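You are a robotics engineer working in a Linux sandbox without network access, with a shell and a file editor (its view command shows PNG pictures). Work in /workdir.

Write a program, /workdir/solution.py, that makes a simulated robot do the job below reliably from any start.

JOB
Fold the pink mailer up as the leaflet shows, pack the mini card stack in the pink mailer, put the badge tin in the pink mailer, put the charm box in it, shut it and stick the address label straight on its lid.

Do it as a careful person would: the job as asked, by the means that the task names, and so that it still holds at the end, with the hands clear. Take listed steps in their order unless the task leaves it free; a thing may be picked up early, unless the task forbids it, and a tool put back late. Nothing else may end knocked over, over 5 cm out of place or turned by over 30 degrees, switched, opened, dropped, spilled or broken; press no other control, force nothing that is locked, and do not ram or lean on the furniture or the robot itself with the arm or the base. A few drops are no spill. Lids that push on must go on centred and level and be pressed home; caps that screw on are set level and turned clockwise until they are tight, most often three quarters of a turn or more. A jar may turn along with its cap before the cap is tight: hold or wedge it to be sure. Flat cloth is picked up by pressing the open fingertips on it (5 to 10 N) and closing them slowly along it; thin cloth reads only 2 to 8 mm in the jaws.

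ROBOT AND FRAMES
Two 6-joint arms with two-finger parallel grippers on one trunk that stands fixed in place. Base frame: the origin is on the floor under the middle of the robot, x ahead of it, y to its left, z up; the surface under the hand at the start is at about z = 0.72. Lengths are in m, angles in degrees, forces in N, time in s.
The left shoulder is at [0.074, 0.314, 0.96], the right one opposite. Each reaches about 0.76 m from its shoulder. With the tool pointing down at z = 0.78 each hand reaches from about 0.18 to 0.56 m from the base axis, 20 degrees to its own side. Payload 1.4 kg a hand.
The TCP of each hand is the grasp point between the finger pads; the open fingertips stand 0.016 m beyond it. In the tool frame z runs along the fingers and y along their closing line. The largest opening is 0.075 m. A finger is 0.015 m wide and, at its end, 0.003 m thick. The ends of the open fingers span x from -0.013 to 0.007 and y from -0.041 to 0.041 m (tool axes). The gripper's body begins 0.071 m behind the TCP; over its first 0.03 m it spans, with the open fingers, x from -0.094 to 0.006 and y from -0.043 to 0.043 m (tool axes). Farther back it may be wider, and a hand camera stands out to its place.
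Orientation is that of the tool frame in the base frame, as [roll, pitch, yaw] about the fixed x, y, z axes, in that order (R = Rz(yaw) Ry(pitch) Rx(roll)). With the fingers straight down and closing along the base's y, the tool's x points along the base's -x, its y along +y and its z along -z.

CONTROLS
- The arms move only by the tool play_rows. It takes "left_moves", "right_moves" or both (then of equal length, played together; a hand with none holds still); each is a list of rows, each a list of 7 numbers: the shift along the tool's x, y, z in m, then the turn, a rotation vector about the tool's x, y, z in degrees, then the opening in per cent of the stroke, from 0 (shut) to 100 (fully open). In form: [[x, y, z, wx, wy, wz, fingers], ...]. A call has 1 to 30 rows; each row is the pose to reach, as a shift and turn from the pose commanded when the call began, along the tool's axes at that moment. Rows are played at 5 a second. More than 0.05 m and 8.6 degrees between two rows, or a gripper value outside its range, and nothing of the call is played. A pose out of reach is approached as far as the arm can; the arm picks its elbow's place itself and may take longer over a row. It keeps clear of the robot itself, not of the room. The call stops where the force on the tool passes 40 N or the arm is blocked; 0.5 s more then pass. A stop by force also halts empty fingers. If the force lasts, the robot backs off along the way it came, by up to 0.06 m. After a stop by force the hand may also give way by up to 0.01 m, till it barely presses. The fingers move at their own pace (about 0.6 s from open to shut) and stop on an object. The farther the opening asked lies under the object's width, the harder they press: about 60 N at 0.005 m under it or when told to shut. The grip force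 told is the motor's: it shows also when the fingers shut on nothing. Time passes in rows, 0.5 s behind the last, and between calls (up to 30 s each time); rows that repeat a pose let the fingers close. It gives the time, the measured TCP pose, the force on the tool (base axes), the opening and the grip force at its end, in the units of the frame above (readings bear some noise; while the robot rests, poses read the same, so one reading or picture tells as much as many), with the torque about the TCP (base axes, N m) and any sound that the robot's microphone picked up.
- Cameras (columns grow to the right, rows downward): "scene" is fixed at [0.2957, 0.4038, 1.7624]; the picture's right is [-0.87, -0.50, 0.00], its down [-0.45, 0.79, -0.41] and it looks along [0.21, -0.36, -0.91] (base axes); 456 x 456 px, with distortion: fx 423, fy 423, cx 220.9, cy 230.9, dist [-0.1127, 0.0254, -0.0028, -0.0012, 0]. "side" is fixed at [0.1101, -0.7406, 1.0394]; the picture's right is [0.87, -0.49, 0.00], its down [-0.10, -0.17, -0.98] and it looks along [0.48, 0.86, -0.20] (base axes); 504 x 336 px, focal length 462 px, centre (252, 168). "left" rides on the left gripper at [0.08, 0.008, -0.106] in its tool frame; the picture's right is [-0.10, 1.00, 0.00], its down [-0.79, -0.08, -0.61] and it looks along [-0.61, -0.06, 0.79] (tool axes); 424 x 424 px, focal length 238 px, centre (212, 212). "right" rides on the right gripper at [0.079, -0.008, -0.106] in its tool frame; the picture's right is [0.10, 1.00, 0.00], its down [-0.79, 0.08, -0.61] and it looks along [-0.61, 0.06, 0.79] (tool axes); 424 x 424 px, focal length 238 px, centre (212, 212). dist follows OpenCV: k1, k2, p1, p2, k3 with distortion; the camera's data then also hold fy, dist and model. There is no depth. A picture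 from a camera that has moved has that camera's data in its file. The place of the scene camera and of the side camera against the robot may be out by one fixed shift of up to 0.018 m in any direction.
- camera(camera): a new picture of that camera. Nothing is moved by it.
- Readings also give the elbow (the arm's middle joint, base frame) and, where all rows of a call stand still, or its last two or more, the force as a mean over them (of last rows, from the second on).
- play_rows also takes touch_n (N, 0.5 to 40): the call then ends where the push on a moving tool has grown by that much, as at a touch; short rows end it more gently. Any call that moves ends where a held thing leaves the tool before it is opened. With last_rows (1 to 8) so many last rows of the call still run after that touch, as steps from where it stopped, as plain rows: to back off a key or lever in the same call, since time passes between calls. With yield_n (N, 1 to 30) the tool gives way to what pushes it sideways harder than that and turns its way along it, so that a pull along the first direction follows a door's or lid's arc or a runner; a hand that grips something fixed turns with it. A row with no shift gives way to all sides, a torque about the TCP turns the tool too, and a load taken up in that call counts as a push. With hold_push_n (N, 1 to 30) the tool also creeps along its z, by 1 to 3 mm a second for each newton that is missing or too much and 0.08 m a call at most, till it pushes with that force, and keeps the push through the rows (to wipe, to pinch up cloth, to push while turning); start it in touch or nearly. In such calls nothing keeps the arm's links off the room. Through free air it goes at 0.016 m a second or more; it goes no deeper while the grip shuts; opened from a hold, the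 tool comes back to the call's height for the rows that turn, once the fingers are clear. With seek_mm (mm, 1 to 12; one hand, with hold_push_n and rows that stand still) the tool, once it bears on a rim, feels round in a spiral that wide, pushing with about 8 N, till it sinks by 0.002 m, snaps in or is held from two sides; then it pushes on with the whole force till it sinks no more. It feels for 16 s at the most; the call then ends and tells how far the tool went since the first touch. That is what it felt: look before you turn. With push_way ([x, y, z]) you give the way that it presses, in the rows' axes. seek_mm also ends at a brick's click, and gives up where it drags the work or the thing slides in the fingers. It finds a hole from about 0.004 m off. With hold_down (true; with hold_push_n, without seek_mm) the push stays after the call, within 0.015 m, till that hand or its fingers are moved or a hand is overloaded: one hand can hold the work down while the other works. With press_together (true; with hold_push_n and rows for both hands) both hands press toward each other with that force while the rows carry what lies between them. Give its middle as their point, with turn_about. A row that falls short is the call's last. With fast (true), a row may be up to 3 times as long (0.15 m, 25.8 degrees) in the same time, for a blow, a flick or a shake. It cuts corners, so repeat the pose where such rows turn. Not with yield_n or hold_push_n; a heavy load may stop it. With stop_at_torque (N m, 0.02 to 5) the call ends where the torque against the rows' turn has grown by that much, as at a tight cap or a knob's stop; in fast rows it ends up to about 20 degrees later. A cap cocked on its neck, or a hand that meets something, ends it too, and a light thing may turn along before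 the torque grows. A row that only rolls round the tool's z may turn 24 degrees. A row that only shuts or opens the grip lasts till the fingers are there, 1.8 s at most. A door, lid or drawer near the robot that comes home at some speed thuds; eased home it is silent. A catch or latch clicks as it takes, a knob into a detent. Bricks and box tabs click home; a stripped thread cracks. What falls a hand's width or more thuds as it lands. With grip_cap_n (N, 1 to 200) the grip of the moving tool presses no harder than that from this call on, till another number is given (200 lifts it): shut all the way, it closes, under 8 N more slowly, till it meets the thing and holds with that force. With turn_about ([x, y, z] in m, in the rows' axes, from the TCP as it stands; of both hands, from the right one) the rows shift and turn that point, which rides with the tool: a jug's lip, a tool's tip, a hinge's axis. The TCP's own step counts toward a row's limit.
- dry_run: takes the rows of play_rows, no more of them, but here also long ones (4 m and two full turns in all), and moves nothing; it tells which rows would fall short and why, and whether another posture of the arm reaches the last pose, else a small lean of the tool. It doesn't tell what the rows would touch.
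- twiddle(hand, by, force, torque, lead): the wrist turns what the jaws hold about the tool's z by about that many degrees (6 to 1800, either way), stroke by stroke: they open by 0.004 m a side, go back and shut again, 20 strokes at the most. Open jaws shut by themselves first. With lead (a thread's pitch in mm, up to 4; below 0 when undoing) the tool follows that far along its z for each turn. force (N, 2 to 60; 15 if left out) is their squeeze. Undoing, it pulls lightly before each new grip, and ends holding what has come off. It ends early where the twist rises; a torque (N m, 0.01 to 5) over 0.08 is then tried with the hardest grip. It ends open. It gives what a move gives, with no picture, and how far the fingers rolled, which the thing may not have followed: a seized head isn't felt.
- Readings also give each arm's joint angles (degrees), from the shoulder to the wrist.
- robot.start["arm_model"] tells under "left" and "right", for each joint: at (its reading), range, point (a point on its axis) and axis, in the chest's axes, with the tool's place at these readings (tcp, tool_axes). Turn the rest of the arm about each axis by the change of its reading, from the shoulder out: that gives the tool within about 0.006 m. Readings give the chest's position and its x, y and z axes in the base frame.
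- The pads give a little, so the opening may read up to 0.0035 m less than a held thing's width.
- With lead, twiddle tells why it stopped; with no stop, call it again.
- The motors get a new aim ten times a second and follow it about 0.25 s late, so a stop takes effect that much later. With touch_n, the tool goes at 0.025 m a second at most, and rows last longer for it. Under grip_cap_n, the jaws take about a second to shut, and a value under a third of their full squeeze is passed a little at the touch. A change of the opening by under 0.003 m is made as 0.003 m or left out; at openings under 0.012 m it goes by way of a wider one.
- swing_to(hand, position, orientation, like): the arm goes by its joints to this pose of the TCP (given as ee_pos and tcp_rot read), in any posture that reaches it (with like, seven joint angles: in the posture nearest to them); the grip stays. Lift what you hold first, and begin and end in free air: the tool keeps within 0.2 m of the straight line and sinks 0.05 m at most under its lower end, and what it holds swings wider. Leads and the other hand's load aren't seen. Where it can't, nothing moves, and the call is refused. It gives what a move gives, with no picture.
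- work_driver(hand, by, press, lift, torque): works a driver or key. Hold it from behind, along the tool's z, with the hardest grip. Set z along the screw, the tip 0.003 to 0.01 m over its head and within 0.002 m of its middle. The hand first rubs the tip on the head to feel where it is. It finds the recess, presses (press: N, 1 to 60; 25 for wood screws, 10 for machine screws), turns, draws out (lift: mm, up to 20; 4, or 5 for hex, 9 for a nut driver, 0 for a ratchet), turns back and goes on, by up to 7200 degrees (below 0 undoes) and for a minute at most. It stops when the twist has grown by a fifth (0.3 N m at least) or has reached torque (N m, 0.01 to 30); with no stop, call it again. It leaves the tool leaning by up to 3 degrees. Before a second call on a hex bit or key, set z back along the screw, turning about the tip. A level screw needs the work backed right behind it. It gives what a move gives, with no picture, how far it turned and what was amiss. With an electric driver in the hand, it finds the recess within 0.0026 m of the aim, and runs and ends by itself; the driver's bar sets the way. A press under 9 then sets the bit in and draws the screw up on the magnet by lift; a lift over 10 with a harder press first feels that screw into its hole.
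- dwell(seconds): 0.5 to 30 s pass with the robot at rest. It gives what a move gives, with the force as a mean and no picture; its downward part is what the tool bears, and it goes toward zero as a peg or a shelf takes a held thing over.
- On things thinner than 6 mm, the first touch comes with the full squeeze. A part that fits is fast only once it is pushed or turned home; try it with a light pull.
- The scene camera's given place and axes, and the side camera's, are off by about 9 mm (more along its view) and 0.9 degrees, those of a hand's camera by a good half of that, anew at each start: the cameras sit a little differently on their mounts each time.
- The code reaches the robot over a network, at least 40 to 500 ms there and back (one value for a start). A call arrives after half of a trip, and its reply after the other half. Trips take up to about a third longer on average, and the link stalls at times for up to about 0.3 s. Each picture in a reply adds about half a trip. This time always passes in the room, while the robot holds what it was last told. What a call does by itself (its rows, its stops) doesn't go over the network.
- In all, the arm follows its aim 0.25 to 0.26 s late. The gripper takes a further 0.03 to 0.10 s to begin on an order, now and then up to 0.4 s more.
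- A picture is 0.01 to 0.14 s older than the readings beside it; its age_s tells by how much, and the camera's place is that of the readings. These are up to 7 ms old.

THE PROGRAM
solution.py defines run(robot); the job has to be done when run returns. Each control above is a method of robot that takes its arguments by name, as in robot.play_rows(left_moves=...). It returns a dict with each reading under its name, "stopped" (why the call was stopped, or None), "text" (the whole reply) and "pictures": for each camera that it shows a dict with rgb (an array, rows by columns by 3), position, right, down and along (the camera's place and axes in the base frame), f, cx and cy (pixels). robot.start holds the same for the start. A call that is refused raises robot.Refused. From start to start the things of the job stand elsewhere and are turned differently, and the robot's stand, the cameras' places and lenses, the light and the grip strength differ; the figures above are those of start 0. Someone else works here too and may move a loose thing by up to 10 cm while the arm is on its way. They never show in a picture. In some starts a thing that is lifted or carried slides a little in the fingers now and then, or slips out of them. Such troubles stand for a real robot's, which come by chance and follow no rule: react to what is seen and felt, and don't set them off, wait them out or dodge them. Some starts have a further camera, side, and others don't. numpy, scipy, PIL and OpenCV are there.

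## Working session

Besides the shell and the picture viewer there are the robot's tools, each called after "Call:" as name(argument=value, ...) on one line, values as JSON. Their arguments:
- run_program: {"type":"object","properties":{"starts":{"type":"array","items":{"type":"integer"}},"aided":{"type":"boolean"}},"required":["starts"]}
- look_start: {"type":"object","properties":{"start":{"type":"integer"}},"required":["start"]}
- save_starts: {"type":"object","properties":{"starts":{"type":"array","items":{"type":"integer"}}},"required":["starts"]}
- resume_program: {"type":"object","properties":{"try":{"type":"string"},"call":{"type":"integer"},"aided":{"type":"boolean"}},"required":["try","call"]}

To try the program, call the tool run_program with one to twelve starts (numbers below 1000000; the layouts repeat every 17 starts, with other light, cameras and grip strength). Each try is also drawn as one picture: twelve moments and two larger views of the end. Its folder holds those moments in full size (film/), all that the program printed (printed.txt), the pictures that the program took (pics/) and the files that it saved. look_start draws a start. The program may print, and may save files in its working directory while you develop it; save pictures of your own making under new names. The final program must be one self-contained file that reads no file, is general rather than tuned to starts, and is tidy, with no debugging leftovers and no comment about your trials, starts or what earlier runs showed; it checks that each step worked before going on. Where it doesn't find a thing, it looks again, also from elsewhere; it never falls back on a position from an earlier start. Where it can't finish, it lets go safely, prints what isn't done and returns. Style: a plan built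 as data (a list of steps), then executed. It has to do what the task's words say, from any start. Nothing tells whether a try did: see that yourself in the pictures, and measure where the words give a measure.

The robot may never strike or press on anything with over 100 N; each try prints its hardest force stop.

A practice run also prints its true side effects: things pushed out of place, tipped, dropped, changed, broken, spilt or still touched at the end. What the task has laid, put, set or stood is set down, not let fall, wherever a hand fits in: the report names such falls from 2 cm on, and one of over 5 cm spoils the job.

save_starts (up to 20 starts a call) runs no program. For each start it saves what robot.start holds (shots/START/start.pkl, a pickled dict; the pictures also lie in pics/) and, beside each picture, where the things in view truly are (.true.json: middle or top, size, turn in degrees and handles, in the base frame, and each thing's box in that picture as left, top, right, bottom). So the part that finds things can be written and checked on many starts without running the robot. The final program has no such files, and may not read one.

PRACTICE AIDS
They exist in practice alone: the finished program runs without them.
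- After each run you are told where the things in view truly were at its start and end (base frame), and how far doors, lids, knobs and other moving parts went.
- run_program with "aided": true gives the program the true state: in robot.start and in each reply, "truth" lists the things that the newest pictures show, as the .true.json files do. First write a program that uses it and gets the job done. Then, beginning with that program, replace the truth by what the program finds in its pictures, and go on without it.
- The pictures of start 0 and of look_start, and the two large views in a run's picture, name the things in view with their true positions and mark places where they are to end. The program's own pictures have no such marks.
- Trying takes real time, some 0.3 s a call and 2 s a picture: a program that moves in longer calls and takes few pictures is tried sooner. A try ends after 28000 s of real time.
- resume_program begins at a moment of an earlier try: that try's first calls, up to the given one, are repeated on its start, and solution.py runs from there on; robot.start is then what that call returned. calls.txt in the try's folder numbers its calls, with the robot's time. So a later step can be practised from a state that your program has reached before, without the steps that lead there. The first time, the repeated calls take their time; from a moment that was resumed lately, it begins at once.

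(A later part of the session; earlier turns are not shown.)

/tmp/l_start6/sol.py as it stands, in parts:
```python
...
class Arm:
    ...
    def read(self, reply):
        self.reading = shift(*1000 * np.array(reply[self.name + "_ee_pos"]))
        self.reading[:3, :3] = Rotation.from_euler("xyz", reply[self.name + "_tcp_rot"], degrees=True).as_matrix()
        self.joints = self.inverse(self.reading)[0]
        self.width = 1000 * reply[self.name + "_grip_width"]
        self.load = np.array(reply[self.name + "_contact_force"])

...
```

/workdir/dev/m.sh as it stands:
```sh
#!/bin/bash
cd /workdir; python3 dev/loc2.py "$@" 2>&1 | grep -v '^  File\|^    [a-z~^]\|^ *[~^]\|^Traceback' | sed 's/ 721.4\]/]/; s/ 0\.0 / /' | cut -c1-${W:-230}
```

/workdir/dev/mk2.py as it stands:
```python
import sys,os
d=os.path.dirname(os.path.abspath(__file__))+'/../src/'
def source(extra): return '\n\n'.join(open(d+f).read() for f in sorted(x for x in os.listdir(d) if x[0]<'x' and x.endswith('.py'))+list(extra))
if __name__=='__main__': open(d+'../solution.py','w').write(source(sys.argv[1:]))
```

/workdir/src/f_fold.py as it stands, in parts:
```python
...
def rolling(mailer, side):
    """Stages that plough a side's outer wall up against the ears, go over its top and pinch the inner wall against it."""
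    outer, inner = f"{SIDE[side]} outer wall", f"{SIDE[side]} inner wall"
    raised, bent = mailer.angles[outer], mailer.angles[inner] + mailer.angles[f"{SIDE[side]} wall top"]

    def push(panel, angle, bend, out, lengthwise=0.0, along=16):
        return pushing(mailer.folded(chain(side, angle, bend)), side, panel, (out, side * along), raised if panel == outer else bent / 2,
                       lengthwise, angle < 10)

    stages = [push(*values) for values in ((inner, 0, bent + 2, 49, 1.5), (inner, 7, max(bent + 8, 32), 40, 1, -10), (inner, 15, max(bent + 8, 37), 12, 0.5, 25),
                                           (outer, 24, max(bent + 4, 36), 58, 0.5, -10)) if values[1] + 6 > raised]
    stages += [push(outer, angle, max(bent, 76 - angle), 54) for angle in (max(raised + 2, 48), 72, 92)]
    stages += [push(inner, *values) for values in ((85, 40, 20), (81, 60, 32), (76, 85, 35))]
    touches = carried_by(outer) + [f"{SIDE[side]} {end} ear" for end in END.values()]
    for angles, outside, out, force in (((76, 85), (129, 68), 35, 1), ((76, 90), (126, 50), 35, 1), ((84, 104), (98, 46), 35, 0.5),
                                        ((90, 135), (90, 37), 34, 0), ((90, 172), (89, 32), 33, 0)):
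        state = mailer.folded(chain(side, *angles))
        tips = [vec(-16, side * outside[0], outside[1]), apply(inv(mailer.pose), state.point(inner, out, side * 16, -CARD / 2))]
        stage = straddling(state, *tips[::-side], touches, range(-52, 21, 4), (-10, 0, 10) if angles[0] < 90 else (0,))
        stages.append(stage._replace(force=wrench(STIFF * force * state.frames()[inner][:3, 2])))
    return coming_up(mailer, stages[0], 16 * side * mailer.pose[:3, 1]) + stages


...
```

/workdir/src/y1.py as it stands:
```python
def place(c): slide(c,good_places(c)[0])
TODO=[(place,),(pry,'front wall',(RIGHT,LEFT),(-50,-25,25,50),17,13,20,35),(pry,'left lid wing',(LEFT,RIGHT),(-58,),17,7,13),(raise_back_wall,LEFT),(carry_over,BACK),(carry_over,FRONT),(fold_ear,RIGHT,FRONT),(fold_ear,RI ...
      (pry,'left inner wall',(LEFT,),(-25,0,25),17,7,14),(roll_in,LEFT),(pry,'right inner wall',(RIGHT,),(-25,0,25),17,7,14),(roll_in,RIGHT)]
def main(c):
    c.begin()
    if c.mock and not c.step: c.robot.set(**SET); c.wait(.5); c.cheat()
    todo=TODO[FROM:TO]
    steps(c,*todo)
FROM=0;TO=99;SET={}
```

```bash
cd /workdir && python3 - <<'E'
s=open('src/f_fold.py').read()
s=s.replace("((85, 40, 20), (81, 60, 32), (76, 85, 35))]","((85, 40, 20), (81, 65, 30))]")
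s=s.replace('''(((76, 85), (129, 68), 35, 1), ((76, 90), (126, 50), 35, 1), ((84, 104), (98, 46), 35, 0.5),''','''(((78, 85), (73, 82), 30, 1), ((78, 85), (100, 84), 30, 1), ((78, 85), (134, 80), 30, 1),
                                        ((78, 90), (128, 50), 30, 1), ((85, 100), (97, 48), 32, 0.5),''')
open('src/f_fold.py','w').write(s)
E
for mu in 1 .2; do dev/m.sh 6 x_dev.py y1.py film=3 "G={'FROM':10,'TO':12,'SET':dict(fw=76,bw=76,llw=10,lfe=85,lbe=85,rfe=85,rbe=85),'VERBOSE':2,'STEP':0}" "pose=(.393,-.044,15)" mu_table=.9 mu_finger=$mu 2>&1 | sed -n '/>> roll/,$p' | sed 's/ F\[.*\] w/ w/; s/lag.*fw=/fw=/; s/llw.*//' | cut -c1-200 | sed '4,10d' ; done
```

```text
>> roll_in 1
   thread left 0.6s room 7 effort 83 {'table': (-2, 2), 'mailer': (-3, 5)} -20/-90/70 -20/-82/60 -20/-80/48 -20/-67/36 -20/-30/24 -20/-0/36 -29/15/61 -3/12/37 -10/-9/24 2/-71/25 3/-64/29 2/-36/20 0/-6
   thread right 0.8s room 43 effort 32 {'mailer': (-10, 19), 'other arm': (-2, 8)} 60/68/36
   thread right 0.8s room 43 effort 41 {'mailer': (-10, 19), 'other arm': (-6, 8)} 60/68/36
   thread left 0.9s room 14 effort 86 {'mailer': (-3, 5), 'table': (-2, 5), 'other arm': (-6, 11)} 0/-82/60 -20/-90/70 -20/-82/60 -20/-80/48 -20/-67/36 -20/-30/24 -20/-0/36 -29/15/61 -3/12/37 -10/-9/2
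   thread right 0.8s room 43 effort 41 {'mailer': (-10, 19), 'other arm': (-6, 8)} 60/68/36
   thread left 0.6s room 15 effort 110 {'beam': (-7, 0), 'table': (-4, 2), 'mailer': (-3, 5)} 40/-80/48 20/-82/60 -20/-90/70 -20/-82/60 -20/-80/48 -20/-67/36 -20/-30/24 -20/-0/36 -29/15/61 -3/10/41 -0
   thread right 0.8s room 43 effort 31 {'mailer': (-10, 19)} 60/68/36
   thread left 0.9s room 15 effort 110 {'beam': (-7, 0), 'table': (-4, 2), 'mailer': (-3, 5)} 40/-80/48 20/-82/60 -20/-90/70 -20/-82/60 -20/-80/48 -20/-67/36 -20/-30/24 -20/-0/36 -29/15/61 -3/10/41 -0
   thread right 0.8s room 43 effort 31 {'mailer': (-10, 19)} 60/68/36
   thread left 0.6s room 12 effort 57 {'mailer': (-2, 3), 'table': (-2, 5)} 0/-65/60 0/-75/70 0/-82/60 0/-80/48 -20/-67/36 -20/-30/24 -20/-0/36 -27/19/58 -12/4/33 -10/-9/24 3/-63/27 3/-64/29 2/-36/20 
   NO WAY right [400. -50.   0.]
     0 reach 2992 free 380 {}
     1 reach 2709 free 1450 {}
     2 reach 2992 free 76 {'mailer': 0}
     3 reach 2992 free 154 {}
     4 reach 2992 free 231 {}
     5 reach 2992 free 221 {}
     6 reach 2992 free 154 {}
     7 reach 2992 free 74 {'other arm': -3, 'mailer': 0}
     8 reach 2992 free 0 {'other arm': -13, 'mailer': -13}
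     9 reach 2992 free 55 {'other arm': -2, 'mailer': -4}
     10 reach 2992 free 117 {}
     11 reach 2992 free 235 {}
     12 reach 2992 free 337 {}
     13 reach 2992 free 369 {}
     14 reach 2992 free 378 {}
     15 reach 2992 free 380 {}
     16 reach 2992 free 380 {}
     17 reach 2992 free 380 {}
     18 reach 2992 free 380 {}
     19 reach 2992 free 380 {}
   thread left 0.7s room 11 effort 123 {'table': (-4, 2), 'mailer': (-3, 2)} 20/-100/48 0/-98/60 -20/-105/70 -20/-90/70 -20/-82/60 -20/-80/48 -20/-67/36 -20/-30/24 -20/-0/36 -29/15/61 -3/10/41 -0/1/36
   thread right 0.8s room 42 effort 29 {'mailer': (-10, 0)} 40/68/36
   thread left 1.0s room 11 effort 123 {'table': (-4, 2), 'mailer': (-3, 2)} 20/-100/48 0/-98/60 -20/-105/70 -20/-90/70 -20/-82/60 -20/-80/48 -20/-67/36 -20/-30/24 -20/-0/36 -29/15/61 -3/10/41 -0/1/36
   thread right 0.8s room 42 effort 29 {'mailer': (-10, 0)} 40/68/36
   thread left 0.6s room 9 effort 130 {'table': (-4, 2), 'mailer': (-3, 2)} 20/-100/48 0/-90/70 -20/-90/70 -40/-82/60 -60/-80/48 -80/-68/36 -120/-60/24 -160/-0/24 159/34/48 178/16/29 180/1/32 -165/-33
   thread right 0.8s room 44 effort 21 {'mailer': (-7, 19), 'other arm': (-3, 8)} 60/68/36
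   thread left 1.0s room 9 effort 130 {'table': (-4, 2), 'mailer': (-3, 2)} 20/-100/48 0/-90/70 -20/-90/70 -40/-82/60 -60/-80/48 -80/-68/36 -120/-60/24 -160/-0/24 159/34/48 178/16/29 180/1/32 -165/-33
   thread right 0.8s room 44 effort 21 {'mailer': (-7, 19), 'other arm': (-3, 8)} 60/68/36
   thread left 0.6s room 7 effort 67 {'mailer': (-3, 5), 'table': (-2, 5)} 0/-82/60 0/-90/70 -20/-90/70 -20/-82/60 -20/-80/48 -20/-67/36 -20/-30/24 -20/-0/36 -29/15/61 -3/10/41 -0/1/32 13/-45/29 13/-5
   thread right 0.8s room 38 effort 25 {'mailer': (-5, 19), 'other arm': (-7, 9)} 100/90/24
   thread left 0.9s room 7 effort 82 {'mailer': (-3, 5), 'table': (-2, 5), 'other arm': (-7, 11)} 0/-82/60 0/-90/70 -20/-90/70 -20/-82/60 -20/-80/48 -20/-67/36 -20/-22/36 -20/-0/48 -29/15/61 -4/9/45 -
   thread right 0.8s room 53 effort 12 {'mailer': (-5, 19), 'other arm': (-1, 8)} 80/90/24
   thread left 0.6s room 10 effort 59 {'mailer': (-2, 3), 'table': (-2, 5)} 0/-65/60 0/-75/70 0/-82/60 0/-80/48 -20/-67/36 -20/-30/24 -20/-0/36 -27/19/58 -3/12/37 -0/1/28 13/-53/27 12/-62/27 2/-36/20 
   thread right 0.8s room 25 effort 68 {'mailer': (-11, 0), 'other arm': (-12, 8)} 120/120/24
   thread left 1.0s room 10 effort 86 {'mailer': (-2, 3), 'table': (-2, 5), 'other arm': (-10, 11)} 0/-65/60 0/-75/70 0/-82/60 0/-80/48 -20/-67/36 -20/-22/36 -20/-0/48 -29/15/61 -13/2/37 -10/-9/28 3/-
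   thread right 0.8s room 55 effort 18 {'mailer': (-5, 19), 'other arm': (-5, 8)} 80/90/24
   thread left 0.6s room 7 effort 61 {'mailer': (-3, 5), 'table': (-2, 5)} 0/-82/60 0/-90/70 -20/-90/70 -20/-82/60 -20/-80/48 -20/-67/36 -20/-22/36 -20/-0/48 -29/15/61 -13/2/37 -10/-9/28 3/-63/27 3/-6
   thread right 0.8s room 54 effort 10 {'mailer': (-4, 0), 'other arm': (-3, 8)} 60/90/24
   thread left 0.9s room 7 effort 64 {'mailer': (-3, 5), 'table': (-2, 5), 'other arm': (-3, 11)} 0/-82/60 0/-90/70 -20/-90/70 -20/-82/60 -20/-80/48 -20/-67/36 -20/-22/36 -20/-0/48 -29/15/61 -13/2/37 
   thread right 0.8s room 54 effort 10 {'mailer': (-4, 0), 'other arm': (-3, 8)} 60/90/24
   thread left 0.6s room 7 effort 58 {'mailer': (-3, 5), 'table': (-2, 5)} 0/-82/60 0/-90/70 -20/-90/70 -20/-82/60 -20/-80/48 -20/-67/36 -20/-22/36 -20/-0/48 -29/15/61 -13/2/37 -10/-9/28 3/-63/27 3/-6
   thread right 0.8s room 50 effort 14 {'mailer': (-6, 0), 'other arm': (-2, 8)} 80/90/24
   thread left 0.9s room 7 effort 59 {'mailer': (-3, 5), 'table': (-2, 5), 'other arm': (-2, 11)} 0/-82/60 0/-90/70 -20/-90/70 -20/-82/60 -20/-80/48 -20/-67/36 -20/-22/36 -20/-0/48 -29/15/61 -13/2/37 
   thread right 0.8s room 50 effort 14 {'mailer': (-6, 0), 'other arm': (-2, 8)} 80/90/24
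   thread left 0.6s room 9 effort 69 {'mailer': (-3, 5), 'table': (-2, 5)} 0/-82/60 -20/-90/70 -20/-82/60 -20/-80/48 -20/-67/36 -20/-30/24 -20/-0/36 -29/15/61 -3/12/37 -10/-9/24 3/-63/27 3/-64/29 2/-3
   thread right 0.8s room 45 effort 44 {'mailer': (-10, 19), 'other arm': (-8, 7)} 60/90/24
   thread left 0.9s room 9 effort 70 {'mailer': (-3, 5), 'table': (-2, 5)} 0/-82/60 -20/-90/70 -20/-82/60 -20/-80/48 -20/-67/36 -20/-22/36 -20/-0/48 -29/15/61 -3/10/41 -0/1/32 13/-45/29 13/-54/29 2/-3
   thread right 0.8s room 45 effort 27 {'mailer': (-8, 19), 'other arm': (-5, 7)} 80/90/24
   thread left 0.6s room 8 effort 54 {'mailer': (-2, 3), 'table': (-2, 5)} 0/-65/60 0/-75/70 0/-82/60 0/-80/48 -20/-60/24 -20/-0/24 -20/22/36 -23/30/50 -2/19/25 -0/2/20 12/-61/25 3/-64/29 2/-36/20 0/-
   NO WAY right [400. -10.   0.]
   thread left 0.6s room 7 effort 96 {'beam': (-2, 0), 'mailer': (-3, 5), 'table': (-2, 5)} -20/-82/60 0/-82/60 0/-90/70 -20/-90/70 -20/-82/60 -20/-80/48 -20/-60/24 -20/-0/24 -20/30/24 -17/49/42 -0/65
   NO WAY right [340. -50.   5.]
   thread left 0.6s room 5 effort 117 {'beam': (-4, 0), 'table': (-4, 2), 'mailer': (-3, 5)} 40/-80/48 20/-82/60 -20/-90/70 -20/-82/60 -20/-80/48 -20/-67/36 -20/-30/24 -20/-0/36 -29/15/61 -4/9/45 -0/1
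   thread right 0.7s room 41 effort 29 {'mailer': (-10, 0)} 40/68/36
   thread left 0.9s room 5 effort 117 {'beam': (-4, 0), 'table': (-4, 2), 'mailer': (-3, 5)} 40/-80/48 20/-82/60 -20/-90/70 -20/-82/60 -20/-80/48 -20/-67/36 -20/-30/24 -20/-0/36 -29/15/61 -4/9/45 -0/1
   thread right 0.7s room 41 effort 29 {'mailer': (-10, 0)} 40/68/36
   slide 49 [-38.3   6.1  10.1]
   thread left 0.1s room 33 effort 0 {} -90/-0/14 -95/-5/14 -100/-10/14
   thread right 0.1s room 50 effort 0 {} 90/-0/14 85/-5/14 80/-10/14
   slide 2 [-1.2 -0.2  0.5]
   thread left 0.6s room 7 effort 59 {'mailer': (-3, 5), 'table': (-2, 5)} 0/-82/60 0/-90/70 -20/-90/70 -20/-82/60 -20/-80/48 -20/-67/36 -20/-22/36 -20/-0/48 -29/15/61 -13/2/37 -10/-9/28 3/-63/27 3/-6
   thread right 0.8s room 50 effort 15 {'mailer': (-6, 19), 'other arm': (-2, 8)} 80/90/24
   thread left 0.9s room 7 effort 60 {'mailer': (-3, 5), 'table': (-2, 5), 'other arm': (-2, 11)} 0/-82/60 0/-90/70 -20/-90/70 -20/-82/60 -20/-80/48 -20/-67/36 -20/-22/36 -20/-0/48 -29/15/61 -13/2/37 
   thread right 0.8s room 50 effort 15 {'mailer': (-6, 19), 'other arm': (-2, 8)} 80/90/24
#31 t59 in tip[-16.1 222.7  15.8] err[-0.1  0.   0.4] w0.0 fw=76 bw=75 l=-0.8 lfe=85 lbe=85 liw=23 
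#32 t60 roll tip[-17.6 205.1  15.2] err[-1.6 -1.7 -0.2] w-0.0 fw=76 bw=75 l=-0.8 lfe=85 lbe=85 lwt=1.5 liw=25 
#33 t62 roll tip[  8.  191.7  30.8] err[-2.  -1.2 -0.7] w-0.0 fw=76 bw=75 l=-0.8 lfe=85 lbe=85 low=6.8 lwt=5.1 liw=28 
#34 t64 roll tip[-23.6 165.1  30.3] err[ 1.4 -0.2  1.5] w-0.0 fw=76 bw=75 l=-0.8 lfe=85 lbe=85 low=18 lwt=6.0 liw=28 
#35 t65 roll tip[  8.2 143.4  19.4] err[-1.8 -0.4  0.1] w-0.0 fw=76 bw=75 l=-0.7 lfe=85 lbe=85 low=26 lwt=1.9 liw=24 
#36 t67 roll tip[-11.8 128.9  39.1] err[4.2 0.1 1.4] w-0.0 fw=76 bw=75 l=-0.7 lfe=85 lbe=85 low=49 lwt=0.6 liw=24 
#37 t68 roll tip[-12.9 110.   51.5] err[3.1 0.3 0.2] w-0.0 fw=76 bw=75 l=-0.7 lfe=85 lbe=85 low=72 lwt=0.5 liw=24 
#38 t70 roll tip[-13.3  92.8  55.6] err[ 2.7  2.1 -0.1] w-0.1 fw=76 bw=75 l=-0.7 lfe=91 lbe=91 low=91 lwt=0.6 liw=24 
#39 t71 roll tip[-18.9  85.8  86.5] err[-2.9  2.2 -3.1] w-0.0 fw=76 bw=75 l=-0.7 lfe=88 lbe=88 low=86 lwt=12 liw=30 
#40 t73 roll tip[-18.6  74.7  88.6] err[-2.6  1.4 -2.6] w-0.0 fw=76 bw=75 l=-0.7 lfe=88 lbe=88 low=86 lwt=24 liw=36 
#41 t74 roll tip[-18.6  71.3  80.5] err[-2.6 -0.  -0.2] w4.3 fw=76 bw=75 l=-0.7 lfe=87 lbe=87 low=83 lwt=45 liw=45 
#42 t76 roll tip[-15.1  85.8  82.3] err[0.9 1.  0.6] w30.8 fw=76 bw=75 l=-0.7 lfe=86 lbe=86 low=81 lwt=45 liw=43 
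#43 t77 roll tip[-13.9 101.8  80.9] err[ 2.1 -0.   1.2] w64.4 fw=76 bw=75 l=-0.7 lfe=86 lbe=86 low=78 lwt=45 liw=43 
#44 t79 roll tip[-18.8  98.8  62.6] err[-2.8  0.5 -0.8] w65.2 fw=76 bw=75 l=-0.7 lfe=86 lbe=86 low=77 lwt=48 liw=46 
#45 t80 roll tip[-18.8  77.4  58.4] err[-2.8  0.5  0.4] w44.9 fw=76 bw=75 l=-0.7 lfe=88 lbe=88 low=86 lwt=52 liw=48 
#46 t82 roll tip[-16.3  73.2  47.9] err[-0.3 -0.1  7.3] w34.2 fw=76 bw=75 l=-0.7 lfe=93 lbe=94 low=90 lwt=62 liw=66 
#47 t83 roll tip[-16.3  83.   44.8] err[-0.3  0.9 12.6] w14.8 fw=76 bw=75 l=-0.7 lfe=89 lbe=89 low=89 lwt=62 liw=105 
#48 t84 pinch tip[-16.2  83.7  44.7] err[-0.2  1.6 12.5] w13.1 fw=76 bw=75 l=-0.7 lfe=89 lbe=89 low=89 lwt=59 liw=111 
#49 t86 open tip[-14.6  77.8  38.8] err[ 1.4 -4.3  6.5] w26.0 fw=76 bw=75 l=-0.7 lfe=89 lbe=89 low=88 lwt=64 liw=87 
#51 t90 done | [428.8 -50.3] 5.5 fw=76 bw=75 l=-0.6 lfe=86 lbe=86 low=59 lwt=37 liw=59 
near {'d': 0.008, 'who': ('left_rail', 'right_rail'), 'call': 42} hits []
>> roll_in 1
   thread left 0.6s room 7 effort 82 {'table': (-2, 5), 'mailer': (-3, 5)} -20/-90/70 -20/-82/60 -20/-80/48 -20/-67/36 -20/-30/24 -20/-0/36 -29/15/61 -3/12/37 -10/-9/24 3/-63/27 3/-64/29 2/-36/20 0/-6
   thread right 0.8s room 43 effort 33 {'mailer': (-11, 0), 'other arm': (-2, 8)} 60/68/36
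   thread right 0.8s room 43 effort 42 {'mailer': (-11, 0), 'other arm': (-6, 8)} 60/68/36
   thread left 0.9s room 6 effort 86 {'table': (-2, 5), 'mailer': (-3, 5), 'other arm': (-6, 11)} -20/-90/70 -20/-82/60 -20/-80/48 -20/-67/36 -20/-30/24 -20/-0/36 -29/15/61 -3/12/37 -10/-9/24 3/-63/27
   thread right 0.8s room 43 effort 42 {'mailer': (-11, 0), 'other arm': (-6, 8)} 60/68/36
   thread left 0.6s room 15 effort 108 {'beam': (-6, 0), 'table': (-3, 2), 'mailer': (-3, 5)} 40/-80/48 20/-82/60 -20/-90/70 -20/-82/60 -20/-80/48 -20/-67/36 -20/-30/24 -20/-0/36 -29/15/61 -3/10/41 -0
   thread right 0.8s room 43 effort 32 {'mailer': (-10, 0), 'other arm': (-4, 8)} 40/68/36
   thread left 0.9s room 15 effort 111 {'beam': (-6, 0), 'table': (-3, 2), 'mailer': (-3, 5), 'other arm': (-4, 11)} 40/-80/48 20/-82/60 -20/-90/70 -20/-82/60 -20/-80/48 -20/-67/36 -20/-30/24 -20/-0/3
   thread right 0.8s room 43 effort 32 {'mailer': (-10, 0), 'other arm': (-4, 8)} 40/68/36
   thread left 0.6s room 12 effort 58 {'mailer': (-2, 3), 'table': (-2, 5)} 0/-65/60 0/-75/70 0/-82/60 0/-80/48 -20/-67/36 -20/-30/24 -20/-0/36 -27/19/58 -12/4/33 -10/-9/24 3/-63/27 3/-64/29 2/-36/20 
   NO WAY right [400. -50.   0.]
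     0 reach 2992 free 375 {}
     1 reach 2709 free 1448 {}
     2 reach 2992 free 76 {'other arm': -1, 'mailer': 0}
     3 reach 2992 free 154 {}
     4 reach 2992 free 232 {}
     5 reach 2992 free 222 {}
     6 reach 2992 free 155 {}
     7 reach 2992 free 74 {'other arm': -3, 'mailer': 0}
     8 reach 2992 free 0 {'other arm': -13, 'mailer': -12}
     9 reach 2992 free 55 {'other arm': -2, 'mailer': -4}
     10 reach 2992 free 117 {}
     11 reach 2992 free 236 {}
     12 reach 2992 free 336 {}
     13 reach 2992 free 364 {}
     14 reach 2992 free 373 {}
     15 reach 2992 free 375 {}
     16 reach 2992 free 375 {}
     17 reach 2992 free 375 {}
     18 reach 2992 free 375 {}
     19 reach 2992 free 375 {}
   thread left 0.6s room 11 effort 121 {'table': (-3, 2), 'mailer': (-3, 5)} 20/-100/48 0/-98/60 -20/-105/70 -20/-90/70 -20/-82/60 -20/-80/48 -20/-67/36 -20/-30/24 -20/-0/36 -29/15/61 -3/10/41 -0/1/36
   thread right 0.8s room 42 effort 29 {'mailer': (-10, 0)} 40/68/36
   thread left 0.9s room 11 effort 121 {'table': (-3, 2), 'mailer': (-3, 5)} 20/-100/48 0/-98/60 -20/-105/70 -20/-90/70 -20/-82/60 -20/-80/48 -20/-67/36 -20/-30/24 -20/-0/36 -29/15/61 -3/10/41 -0/1/36
   thread right 0.8s room 42 effort 29 {'mailer': (-10, 0)} 40/68/36
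   thread left 0.6s room 9 effort 128 {'table': (-3, 2), 'mailer': (-3, 5)} 20/-100/48 0/-90/70 -20/-90/70 -40/-82/60 -60/-80/48 -80/-68/36 -120/-60/24 -160/-0/24 159/34/48 178/16/29 180/1/32 -165/-33
   thread right 0.8s room 44 effort 20 {'mailer': (-7, 19), 'other arm': (-3, 8)} 60/68/36
   thread left 0.9s room 9 effort 128 {'table': (-3, 2), 'mailer': (-3, 5)} 20/-100/48 0/-90/70 -20/-90/70 -40/-82/60 -60/-80/48 -80/-68/36 -120/-60/24 -160/-0/24 159/34/48 178/16/29 180/1/32 -165/-33
   thread right 0.8s room 44 effort 20 {'mailer': (-7, 19), 'other arm': (-3, 8)} 60/68/36
   thread left 0.6s room 7 effort 68 {'mailer': (-3, 5), 'table': (-2, 5)} 0/-82/60 0/-90/70 -20/-90/70 -20/-82/60 -20/-80/48 -20/-67/36 -20/-30/24 -20/-0/36 -29/15/61 -3/10/41 -0/1/32 13/-45/29 13/-5
   thread right 0.8s room 53 effort 26 {'mailer': (-6, 0), 'other arm': (-7, 9)} 80/90/24
   thread left 1.0s room 7 effort 69 {'mailer': (-3, 5), 'table': (-2, 5), 'other arm': (-1, 11)} 0/-82/60 0/-90/70 -20/-90/70 -20/-82/60 -20/-80/48 -20/-67/36 -20/-22/36 -20/-0/48 -29/15/61 -4/9/45 -
   thread right 0.8s room 53 effort 13 {'mailer': (-6, 0), 'other arm': (-1, 8)} 80/90/24
   thread left 0.6s room 10 effort 59 {'mailer': (-2, 3), 'table': (-2, 5)} 0/-65/60 0/-75/70 0/-82/60 0/-80/48 -20/-67/36 -20/-30/24 -20/-0/36 -27/19/58 -3/12/37 -0/1/28 13/-53/27 12/-62/27 2/-36/20 
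   NO WAY right [370. -30.   0.]
   thread left 0.6s room 7 effort 58 {'mailer': (-3, 5), 'table': (-2, 5)} 0/-82/60 0/-90/70 -20/-90/70 -20/-82/60 -20/-80/48 -20/-67/36 -20/-22/36 -20/-0/48 -29/15/61 -13/2/37 -10/-9/28 3/-63/27 3/-6
   thread right 0.8s room 50 effort 18 {'mailer': (-7, 19), 'other arm': (-2, 8)} 80/90/24
   thread left 0.9s room 7 effort 60 {'mailer': (-3, 5), 'table': (-2, 5), 'other arm': (-2, 11)} 0/-82/60 0/-90/70 -20/-90/70 -20/-82/60 -20/-80/48 -20/-67/36 -20/-22/36 -20/-0/48 -29/15/61 -13/2/37 
   thread right 0.8s room 50 effort 18 {'mailer': (-7, 19), 'other arm': (-2, 8)} 80/90/24
   thread left 0.6s room 7 effort 61 {'mailer': (-3, 5), 'table': (-2, 5)} 0/-82/60 0/-90/70 -20/-90/70 -20/-82/60 -20/-80/48 -20/-67/36 -20/-22/36 -20/-0/48 -29/15/61 -13/2/37 -10/-9/28 3/-63/27 3/-6
   thread right 0.9s room 54 effort 10 {'mailer': (-3, 19), 'other arm': (-3, 8)} 60/90/24
   thread left 0.9s room 7 effort 64 {'mailer': (-3, 5), 'table': (-2, 5), 'other arm': (-3, 11)} 0/-82/60 0/-90/70 -20/-90/70 -20/-82/60 -20/-80/48 -20/-67/36 -20/-22/36 -20/-0/48 -29/15/61 -13/2/37 
   thread right 0.8s room 54 effort 10 {'mailer': (-3, 19), 'other arm': (-3, 8)} 60/90/24
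   thread left 0.6s room 9 effort 70 {'mailer': (-3, 5), 'table': (-2, 5)} 0/-82/60 -20/-90/70 -20/-82/60 -20/-80/48 -20/-67/36 -20/-30/24 -20/-0/36 -29/15/61 -3/12/37 -10/-9/24 3/-63/27 3/-64/29 2/-3
   thread right 0.8s room 45 effort 50 {'mailer': (-11, 19), 'other arm': (-8, 7)} 60/90/24
   thread left 1.0s room 9 effort 70 {'mailer': (-3, 5), 'table': (-2, 5)} 0/-82/60 -20/-90/70 -20/-82/60 -20/-80/48 -20/-67/36 -20/-22/36 -20/-0/48 -29/15/61 -3/10/41 -0/1/32 13/-45/29 13/-54/29 2/-3
   thread right 0.8s room 45 effort 33 {'mailer': (-10, 0), 'other arm': (-5, 7)} 80/90/24
   thread left 0.6s room 8 effort 54 {'mailer': (-2, 3), 'table': (-2, 5)} 0/-65/60 0/-75/70 0/-82/60 0/-80/48 -20/-60/24 -20/-0/24 -20/22/36 -23/30/50 -2/19/25 -0/2/20 12/-61/25 3/-64/29 2/-36/20 0/-
   NO WAY right [400. -10.   0.]
   thread left 0.7s room 5 effort 115 {'beam': (-3, 0), 'table': (-3, 2), 'mailer': (-3, 5)} 40/-80/48 20/-82/60 -20/-90/70 -20/-82/60 -20/-80/48 -20/-67/36 -20/-30/24 -20/-0/36 -29/15/61 -4/9/45 -0/1
   thread right 0.8s room 41 effort 29 {'mailer': (-10, 0)} 40/68/36
   thread left 0.9s room 5 effort 115 {'beam': (-3, 0), 'table': (-3, 2), 'mailer': (-3, 5)} 40/-80/48 20/-82/60 -20/-90/70 -20/-82/60 -20/-80/48 -20/-67/36 -20/-30/24 -20/-0/36 -29/15/61 -4/9/45 -0/1
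   thread right 0.8s room 41 effort 29 {'mailer': (-10, 0)} 40/68/36
   thread left 0.6s room 7 effort 96 {'beam': (-2, 0), 'mailer': (-3, 5), 'table': (-2, 5)} -20/-82/60 0/-82/60 0/-90/70 -20/-90/70 -20/-82/60 -20/-80/48 -20/-60/24 -20/-0/24 -20/30/24 -17/49/42 -0/65
   NO WAY right [340. -50.   5.]
   slide 56 [23.2 23.1 15.3]
   thread left 0.1s room 33 effort 0 {} -90/-0/14 -98/-8/14 -105/-15/14
   thread right 0.1s room 52 effort 0 {} 90/-0/14 82/-8/14 75/-15/14
   slide 7 [2.9 2.5 1.9]
   thread left 0.6s room 7 effort 63 {'mailer': (-3, 5), 'table': (-2, 5)} 0/-82/60 0/-90/70 -20/-90/70 -20/-82/60 -20/-80/48 -20/-67/36 -20/-22/36 -20/-0/48 -29/15/61 -3/10/41 -0/1/32 13/-45/29 13/-5
   thread right 0.8s room 53 effort 20 {'mailer': (-7, 19), 'other arm': (-4, 7)} 80/90/24
   thread left 0.9s room 7 effort 63 {'mailer': (-3, 5), 'table': (-2, 5), 'other arm': (-1, 11)} 0/-82/60 0/-90/70 -20/-90/70 -20/-82/60 -20/-80/48 -20/-67/36 -20/-22/36 -20/-0/48 -29/15/61 -13/2/37 
   thread right 0.8s room 53 effort 17 {'mailer': (-7, 19), 'other arm': (-1, 8)} 80/90/24
#31 t58 in tip[-16.1 222.3  17. ] err[-0.1 -0.   0.5] w0.0 fw=76 bw=75 l=-0.6 lfe=85 lbe=85 liw=24 
#32 t60 roll tip[-17.4 204.9  16.6] err[-1.4 -1.4  0.1] w-0.0 fw=76 bw=75 l=-0.6 lfe=85 lbe=85 lwt=1.5 liw=26 
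#33 t61 roll tip[  8.4 191.9  30.9] err[-1.6 -1.  -0.6] w-0.0 fw=76 bw=75 l=-0.6 lfe=85 lbe=85 low=6.9 lwt=4.5 liw=29 
#34 t63 roll tip[-23.8 164.4  29.8] err[ 1.2 -0.9  1. ] w-0.0 fw=76 bw=75 l=-0.6 lfe=85 lbe=85 low=18 lwt=4.7 liw=28 
#35 t65 roll tip[  8.9 143.3  19.5] err[-1.1 -0.5  0.2] w-0.0 fw=76 bw=75 l=-0.6 lfe=85 lbe=85 low=26 lwt=2.0 liw=25 
#36 t67 roll tip[-14.3 128.7  38.4] err[ 1.7 -0.1  0.7] w-0.0 fw=76 bw=75 l=-0.6 lfe=85 lbe=85 low=49 liw=25 
#37 t68 roll tip[-15.8 109.7  51.1] err[ 0.2 -0.  -0.2] w-0.0 fw=76 bw=75 l=-0.6 lfe=85 lbe=85 low=73 lwt=0.5 liw=25 
#38 t69 roll tip[-16.   92.7  55.1] err[ 0.   2.  -0.5] w-0.1 fw=76 bw=75 l=-0.6 lfe=92 lbe=91 low=91 lwt=0.5 liw=25 
#39 t71 roll tip[-17.1  84.5  88.6] err[-1.1  1.  -1. ] w-0.0 fw=76 bw=75 l=-0.6 lfe=87 lbe=87 low=83 lwt=16 liw=33 
#40 t72 roll tip[-17.   73.8  90.1] err[-1.   0.5 -1.1] w-0.0 fw=76 bw=75 l=-0.6 lfe=86 lbe=86 low=81 lwt=29 liw=40 
#41 t74 roll tip[-16.8  71.5  81. ] err[-0.8  0.2  0.3] w4.3 fw=76 bw=75 l=-0.6 lfe=86 lbe=86 low=76 lwt=47 liw=48 
#42 t76 roll tip[-14.8  84.8  82.6] err[1.2 0.  0.9] w30.8 fw=76 bw=75 l=-0.6 lfe=86 lbe=86 low=72 lwt=48 liw=48 
#43 t77 roll tip[-14.9 100.7  80.5] err[ 1.1 -1.   0.9] w64.4 fw=76 bw=75 l=-0.6 lfe=86 lbe=86 low=66 lwt=50 liw=51 
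#44 t78 roll tip[-17.4  98.5  63.1] err[-1.4  0.3 -0.3] w65.2 fw=76 bw=75 l=-0.6 lfe=86 lbe=86 low=65 lwt=52 liw=52 
#45 t80 roll tip[-16.2  78.5  58.5] err[-0.2  1.6  0.6] w45.0 fw=76 bw=75 l=-0.6 lfe=86 lbe=86 low=80 lwt=52 liw=53 
#46 t81 roll tip[-14.1  75.2  43.5] err[1.9 1.8 2.9] w34.2 fw=76 bw=75 l=-0.6 lfe=88 lbe=88 low=87 lwt=66 liw=69 
#47 t82 roll tip[-14.2  82.7  41.6] err[1.8 0.6 9.4] w15.7 fw=76 bw=75 l=-0.6 lfe=89 lbe=89 low=89 lwt=63 liw=104 
#48 t84 pinch tip[-14.1  83.2  41.5] err[1.9 1.1 9.3] w14.1 fw=76 bw=75 l=-0.6 lfe=89 lbe=89 low=89 lwt=59 liw=110 
#49 t85 open tip[-13.3  77.8  37.9] err[ 2.7 -4.3  5.6] w26.1 fw=76 bw=75 l=-0.6 lfe=89 lbe=89 low=88 lwt=64 liw=89 
#51 t89 done | [372.9 -67.5] 1.9 fw=76 bw=75 l=-0.6 lfe=86 lbe=86 low=57 lwt=40 liw=60 
near {'d': 0.007, 'who': ('left_rail', 'right_rail'), 'call': 42} hits []
```

```bash
cd /workdir && wc -l dev/*.py | tail -30 && grep -n "range\|click\|friction\|contype\|exclude" dev/sim*.py dev/mock*.py 2>/dev/null | cut -c1-220 | head -40
```

```text
    15 dev/g2.py
    11 dev/g3.py
    34 dev/kin.py
    67 dev/lib0.py
    14 dev/lib1.py
    35 dev/lib2.py
     4 dev/lib3.py
    11 dev/loc.py
    16 dev/loc2.py
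     3 dev/mk.py
     4 dev/mk2.py
    17 dev/p1.py
    23 dev/p2.py
    21 dev/plan.py
     9 dev/s1.py
    29 dev/s2.py
    11 dev/s3.py
    13 dev/see.py
   270 dev/sim.py
     7 dev/t1.py
    19 dev/t2.py
    24 dev/t3.py
    18 dev/t4.py
    26 dev/t5.py
    16 dev/t6.py
    31 dev/t7.py
     9 dev/t8.py
    12 dev/t9.py
    20 dev/top.py
  1529 total
dev/sim.py:61:            return f'<body name="{k}" pos="{u/1e3} {v/1e3} 0" euler="0 0 {tn}" gravcomp="{1-1/HEAVY}"><joint name="{k}" axis="0 -1 0" range="-30 174" stiffness="{K}" damping="{K*0.04}" frictionloss="{K/57.3
dev/sim.py:65:            for i in range(6):
dev/sim.py:66:                o+=f'<body name="{h}{i}" pos="{f(ch.pt[i]-prev)}" gravcomp="1"><inertial pos="{f((ch.pt[min(i+1,5)]-ch.pt[i])/2)}" mass="{[.2,1.3,.9,.45,.35,.4][i]}" diaginertia=".002 .002 .002"/><joint nam
dev/sim.py:72:                o+=f'<body name="{h}_f{sg}" gravcomp="1"><inertial pos="0 0 -.03" mass=".07" diaginertia="5e-5 5e-5 5e-5"/><joint name="{h}_f{sg}" type="slide" axis="0 {sg} 0" range="0 .0375" armature=".5"/
dev/sim.py:75:        for h in H: act+=f'<position name="{h}g" joint="{h}_f1" kp="48000" kv="400" forcerange="-120 120"/>'
dev/sim.py:78:            l=TR['address label']; room+=f'<body pos="{f(l["centre"][:2])} .757" euler="0 0 {l["yaw"]+90}"><geom name="feeder" class="room" type="box" pos=".044 0 0" size=".06 .059 .037" rgba=".2 .22 .25 1"
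dev/sim.py:84:                room+=f'<geom class="room" type="box" pos="{f(t["centre"][:2])} .723" euler="0 0 {t["yaw"]}" size=".055 .05 .003" rgba=".15 .25 .45 1"/><body name="{n}" pos="{f(t["centre"])}" euler="0 0 {t[
dev/sim.py:85:        ex=''.join(f'<exclude body1="{a}" body2="{b}"/>' for a,b in[('back_wall','left_lid_wing'),('back_wall','right_lid_wing'),('left_outer_wall','left_inner_wall'),('right_outer_wall','right_inner_wall')
dev/sim.py:88:        <default class="card"><geom density="{110*HEAVY}" contype="2" conaffinity="7" friction="{mu_card}" rgba=".88 .6 .7 1"/></default>
dev/sim.py:89:        <default class="room"><geom contype="1" conaffinity="6" friction="{mu_table}"/></default>
dev/sim.py:90:        <default class="arm"><geom contype="4" conaffinity="3" friction="{mu_finger} .005" condim="4" mass="0" rgba=".15 .15 .16 1"/></default></default>
dev/sim.py:95:        s.qa={h:np.array([M.joint(f'{h}{i}').qposadr[0] for i in range(6)]) for h in H}
dev/sim.py:116:        for _ in range(int(round(t/.02))):
dev/sim.py:119:                s.gf[h]+=np.clip(s.g[h]-s.gf[h],-3.4 if s.gf[h]>20 else -1,3.4); D.ctrl[12+k]=s.gf[h]*.000375; M.actuator_forcerange[12+k,0]=-2*min(30,s.cap[h])
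dev/sim.py:124:                if n not in s.latched and abs(th[i[0]]-90)<8 and th[i].sum()>266: s.latched.add(n); s.sound='click'
dev/sim.py:128:                if M.geom_contype[g1]==4 or M.geom_contype[g2]==4:
dev/sim.py:129:                    a,b=(g1,g2) if M.geom_contype[g1]==4 else (g2,g1); s.hits[(M.geom(a).name,M.geom(b).name or 'mat')]=1
dev/sim.py:135:        for i in range(s.d.ncon):
dev/sim.py:141:        M=s.m; G={h:[i for i in range(M.ngeom) if M.geom(i).name.startswith(h) and M.geom_contype[i]==4] for h in H}; best=(1,'','')
dev/sim.py:161:        if s.__dict__.pop('sound',None): r['sound']='a click'
dev/sim.py:177:        for i in range(n):
dev/sim.py:202:        for i in range(1,n+1): s.aim[hand]=q0+(q-q0)*(1-np.cos(np.pi*i/n))/2; s.step(.1); s.check()
dev/sim.py:219:        for i in range(M.ngeom):
dev/sim.py:220:            z=M.geom_size[i]; t=M.geom_type[i]; ring=lambda r,h,n=10:[(r*np.cos(a),r*np.sin(a),h) for a in np.arange(n)*2*np.pi/n]
dev/sim.py:238:            if edges and s.m.geom_contype[i]==4: col=A(90,120,170) if nm.startswith('left') else A(90,160,110)
dev/sim.py:252:                iz=np.clip(((np.arange(x0,x1)-c['cx'])[None]*n[0]/c['f']+(np.arange(y0,y1)-c['cy'])[:,None]*n[1]/c['f']+n[2])/d,1/v[:,2].max(),1/v[:,2].min())
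dev/sim.py:265:        ims=list(ims)+[ims[0]*0]*(-len(ims)%cols); cv2.imwrite(path,np.vstack([np.hstack(ims[i:i+cols]) for i in range(0,len(ims),cols)])[...,::-1])
```

```bash
cd /workdir && sed -n 40,62p dev/sim.py | cut -c1-420; sed -n 85,87p dev/sim.py | cut -c1-600; sed -n 114,140p dev/sim.py | cut -c1-260; cat dev/loc2.py | cut -c1-250
```

```text
    """Capsules (link index, a, b, radius) in the model's reference posture."""
    p=ch.pt; t=lambda *v: ch.tcp+ch.R0@A(*v); up=np.cross(ch.ax[2],p[3]-p[2]); up/=np.linalg.norm(up); up*=np.sign(up[2]); cy=.008 if h=='left' else -.008
    return [(1,p[1],p[2],.036),(2,p[2]+0.03*up,p[3],.033),(3,p[3]-.012*ch.ax[3],p[3]+.012*ch.ax[3],.033),(3,p[4]-.012*ch.ax[4],p[4]+.01*ch.ax[4],.031),(4,t(-.044,0,-.2),t(-.044,0,-.15),.03),(5,t(-.044,0,-.15),t(-.044,0,-.105),.03),(5,t(-.02,cy,-.125),t(.07,cy,-.112),.005),(5,t(.08,cy,-.106),t(.088,cy,-.115),.014)]
sh=lambda n:n[0]+n.split('_',1)[1] if '_f1' in n or '_f-' in n or '_cap' in n or 'rail' in n else ''.join(w[0] for w in n.split('_')) if '_' in n else n
class Refused(Exception): pass
class Sim:
    Refused=Refused
    def __init__(s,layout=6,pose=None,err=0,seed=0,mu_table=0.6,mu_card=0.4,mu_finger=1.0,items=True):
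        s.layout=layout; s.S0=S=pickle.load(open(f'{HERE}/../shots/{layout}/start.pkl','rb')); s.T0=TR=truth_of(layout); s.rng=np.random.default_rng(seed)
        s.ch={h:Chain(S['arm_model'][h],np.array(S['chest position'])) for h in H}
        m=TR['pink mailer']; x,y,az=pose or (m['centre'][0],m['centre'][1],m['yaw']+90)
        meshes=[]; s.col={}
        def mesh(n,v): meshes.append(f'<mesh name="{n}" vertex="{f(v)}"/>'); return n
        def body(n):
            par,(u,v),tn,poly,L=PAN[n]; k=n.replace(' ','_')
            g=mesh(k,[(a/1e3,b/1e3,z) for a,b in poly for z in(-T/2,T/2)])
            kids=''.join(body(c) for c in PAN if PAN[c][0]==n)
            geo=f'<geom name="{k}" class="card" type="mesh" mesh="{g}"/>'
            if len(poly)==4 and 'inner' not in n: geo=f'<geom name="{k}" class="card" type="box" pos="{(poly[0][0]+poly[1][0])/2e3} 0 0" size="{(poly[1][0]-poly[0][0])/2e3} {poly[2][1]/1e3} {T/2}"/>'
            if par is None: return f'<body name="{k}" pos="{x} {y} {0.72+T/2}" euler="0 0 {az}" gravcomp="{1-1/HEAVY}"><freejoint name="box"/>{geo}{kids}</body>'
            K=0.0017*57.3*L/100
            return f'<body name="{k}" pos="{u/1e3} {v/1e3} 0" euler="0 0 {tn}" gravcomp="{1-1/HEAVY}"><joint name="{k}" axis="0 -1 0" range="-30 174" stiffness="{K}" damping="{K*0.04}" frictionloss="{K/57.3}" armature="1e-5" solreffriction="0.004 1" solimpfriction="0.99 0.999 0.001"/>{geo}{kids}</body>'
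        arms=''; act=''; eq=''
        ex=''.join(f'<exclude body1="{a}" body2="{b}"/>' for a,b in[('back_wall','left_lid_wing'),('back_wall','right_lid_wing'),('left_outer_wall','left_inner_wall'),('right_outer_wall','right_inner_wall')])
        xml=f'''<mujoco><option timestep="{DT}" integrator="implicitfast" cone="elliptic" impratio="20"><flag multiccd="enable"/></option>
        <default><geom solref="{SOLREF} 1" solimp=".99 .999 .0003" condim="3"/>
    def step(s,t):
        M,D=s.m,s.d
        for _ in range(int(round(t/.02))):
            for k,h in enumerate(H):
                s.flt[h]+=(s.aim[h]-s.flt[h])*.12; D.ctrl[6*k:6*k+6]=np.radians(s.flt[h]-s.ch[h].at+s.off[h])
                s.gf[h]+=np.clip(s.g[h]-s.gf[h],-3.4 if s.gf[h]>20 else -1,3.4); D.ctrl[12+k]=s.gf[h]*.000375; M.actuator_forcerange[12+k,0]=-2*min(30,s.cap[h])
            th=np.degrees(D.qpos[s.hq]); r=s.rest
            r[:]=np.maximum(r,np.where(th>7,.5*(th-7),-99)); r+=np.maximum(0,np.where(th>7,.68*(th-7),-99)-r)*.02/11; r[:]=np.minimum(r,th+21)
            for n in('left','right'):
                i=[s.hn.index(n+x) for x in(' outer wall',' wall top',' inner wall')]
                if n not in s.latched and abs(th[i[0]]-90)<8 and th[i].sum()>266: s.latched.add(n); s.sound='click'
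                if n in s.latched: r[i]=90
            M.qpos_spring[s.hq]=np.radians(r); mj.mj_step(M,D,10)
            for g1,g2 in D.contact.geom[:D.ncon]:
                if M.geom_contype[g1]==4 or M.geom_contype[g2]==4:
                    a,b=(g1,g2) if M.geom_contype[g1]==4 else (g2,g1); s.hits[(M.geom(a).name,M.geom(b).name or 'mat')]=1
            if getattr(s,'log',None) and s.log[0]<D.time<s.log[1] and int(D.time/s.log[2]+1e-6)!=int((D.time-.02)/s.log[2]+1e-6):
                t=s.truth()[0]; print('  t%.1f'%D.time,(np.array(t['centre'])*1e3).round(0),round(t['yaw']+90),t['tilt'],' '.join(''.join(w[0] for w in n.split())+'=%.0f'%a for n,a in s.ang().items() if abs(a)>3),' '.join('%s:%s=%.0f'%(sh(a),sh(b),v) for (a,b)
            if s.filming and int(D.time/s.filming+1e-6)!=int((D.time-.02)/s.filming+1e-6): s.film.append(s.view())
    def contacts(s,least=1):
        o={}; F=np.zeros(6)
        for i in range(s.d.ncon):
            mj.mj_contactForce(s.m,s.d,i,F); k=tuple(s.m.geom(g).name for g in s.d.contact.geom[i]); o[k]=o.get(k,0)+F[0]
        return {k:round(v,1) for k,v in o.items() if v>least}
    def wrench(s,h):
        J=s.ch[h].fk(s.q(h),True)[2]; return -np.linalg.lstsq(J.T,s.d.actuator_force[6*H.index(h):][:6],rcond=1e-3)[0]
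    def clearance(s):
"""python3 dev/loc2.py START file... [k=v]: run src on the mock; film -> v/a.png"""
import sys,os; sys.path.insert(0,os.path.dirname(__file__))
from sim import *
from mk2 import source
def program(start,*files):
    os.makedirs('/tmp/l_start%s'%start,exist_ok=True); os.chdir('/tmp/l_start%s'%start)
    G={'__name__':'sol'}; open('sol.py','w').write(source(files)); exec(compile(source(files),'/tmp/l_start%s/sol.py'%start,'exec'),G); G['say']=print; return G
def report(s): print('near',s.near,'hits',sorted(set((a[0]+a.split('_',1)[1],b) for a,b in s.hits if not(a.split('_')[1][0]=='f' and a[-1]=='0' and b.replace('_',' ') in list(PAN)+['table']))))
if __name__=='__main__':
    kw={a.split('=')[0]:eval(a.split('=',1)[1]) for a in sys.argv if '=' in a}; film=kw.pop('film',1); eye=kw.pop('eye',None); win=kw.pop('win',None); over=kw.pop('G',{}); log=kw.pop('log',None)
    s=Sim(int(sys.argv[1])%17,**kw); G=program(sys.argv[1],*[a for a in sys.argv[2:] if '=' not in a]); G.update(over); s.filming=film; s.log=log
    if eye: s.eye=eye
    try: G['run'](s)
    finally:
        report(s)
        if s.film: s.sheet(HERE+'/../v/a.png',s.film[int(win[0]/film):int(win[1]/film)] if win else None)
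```

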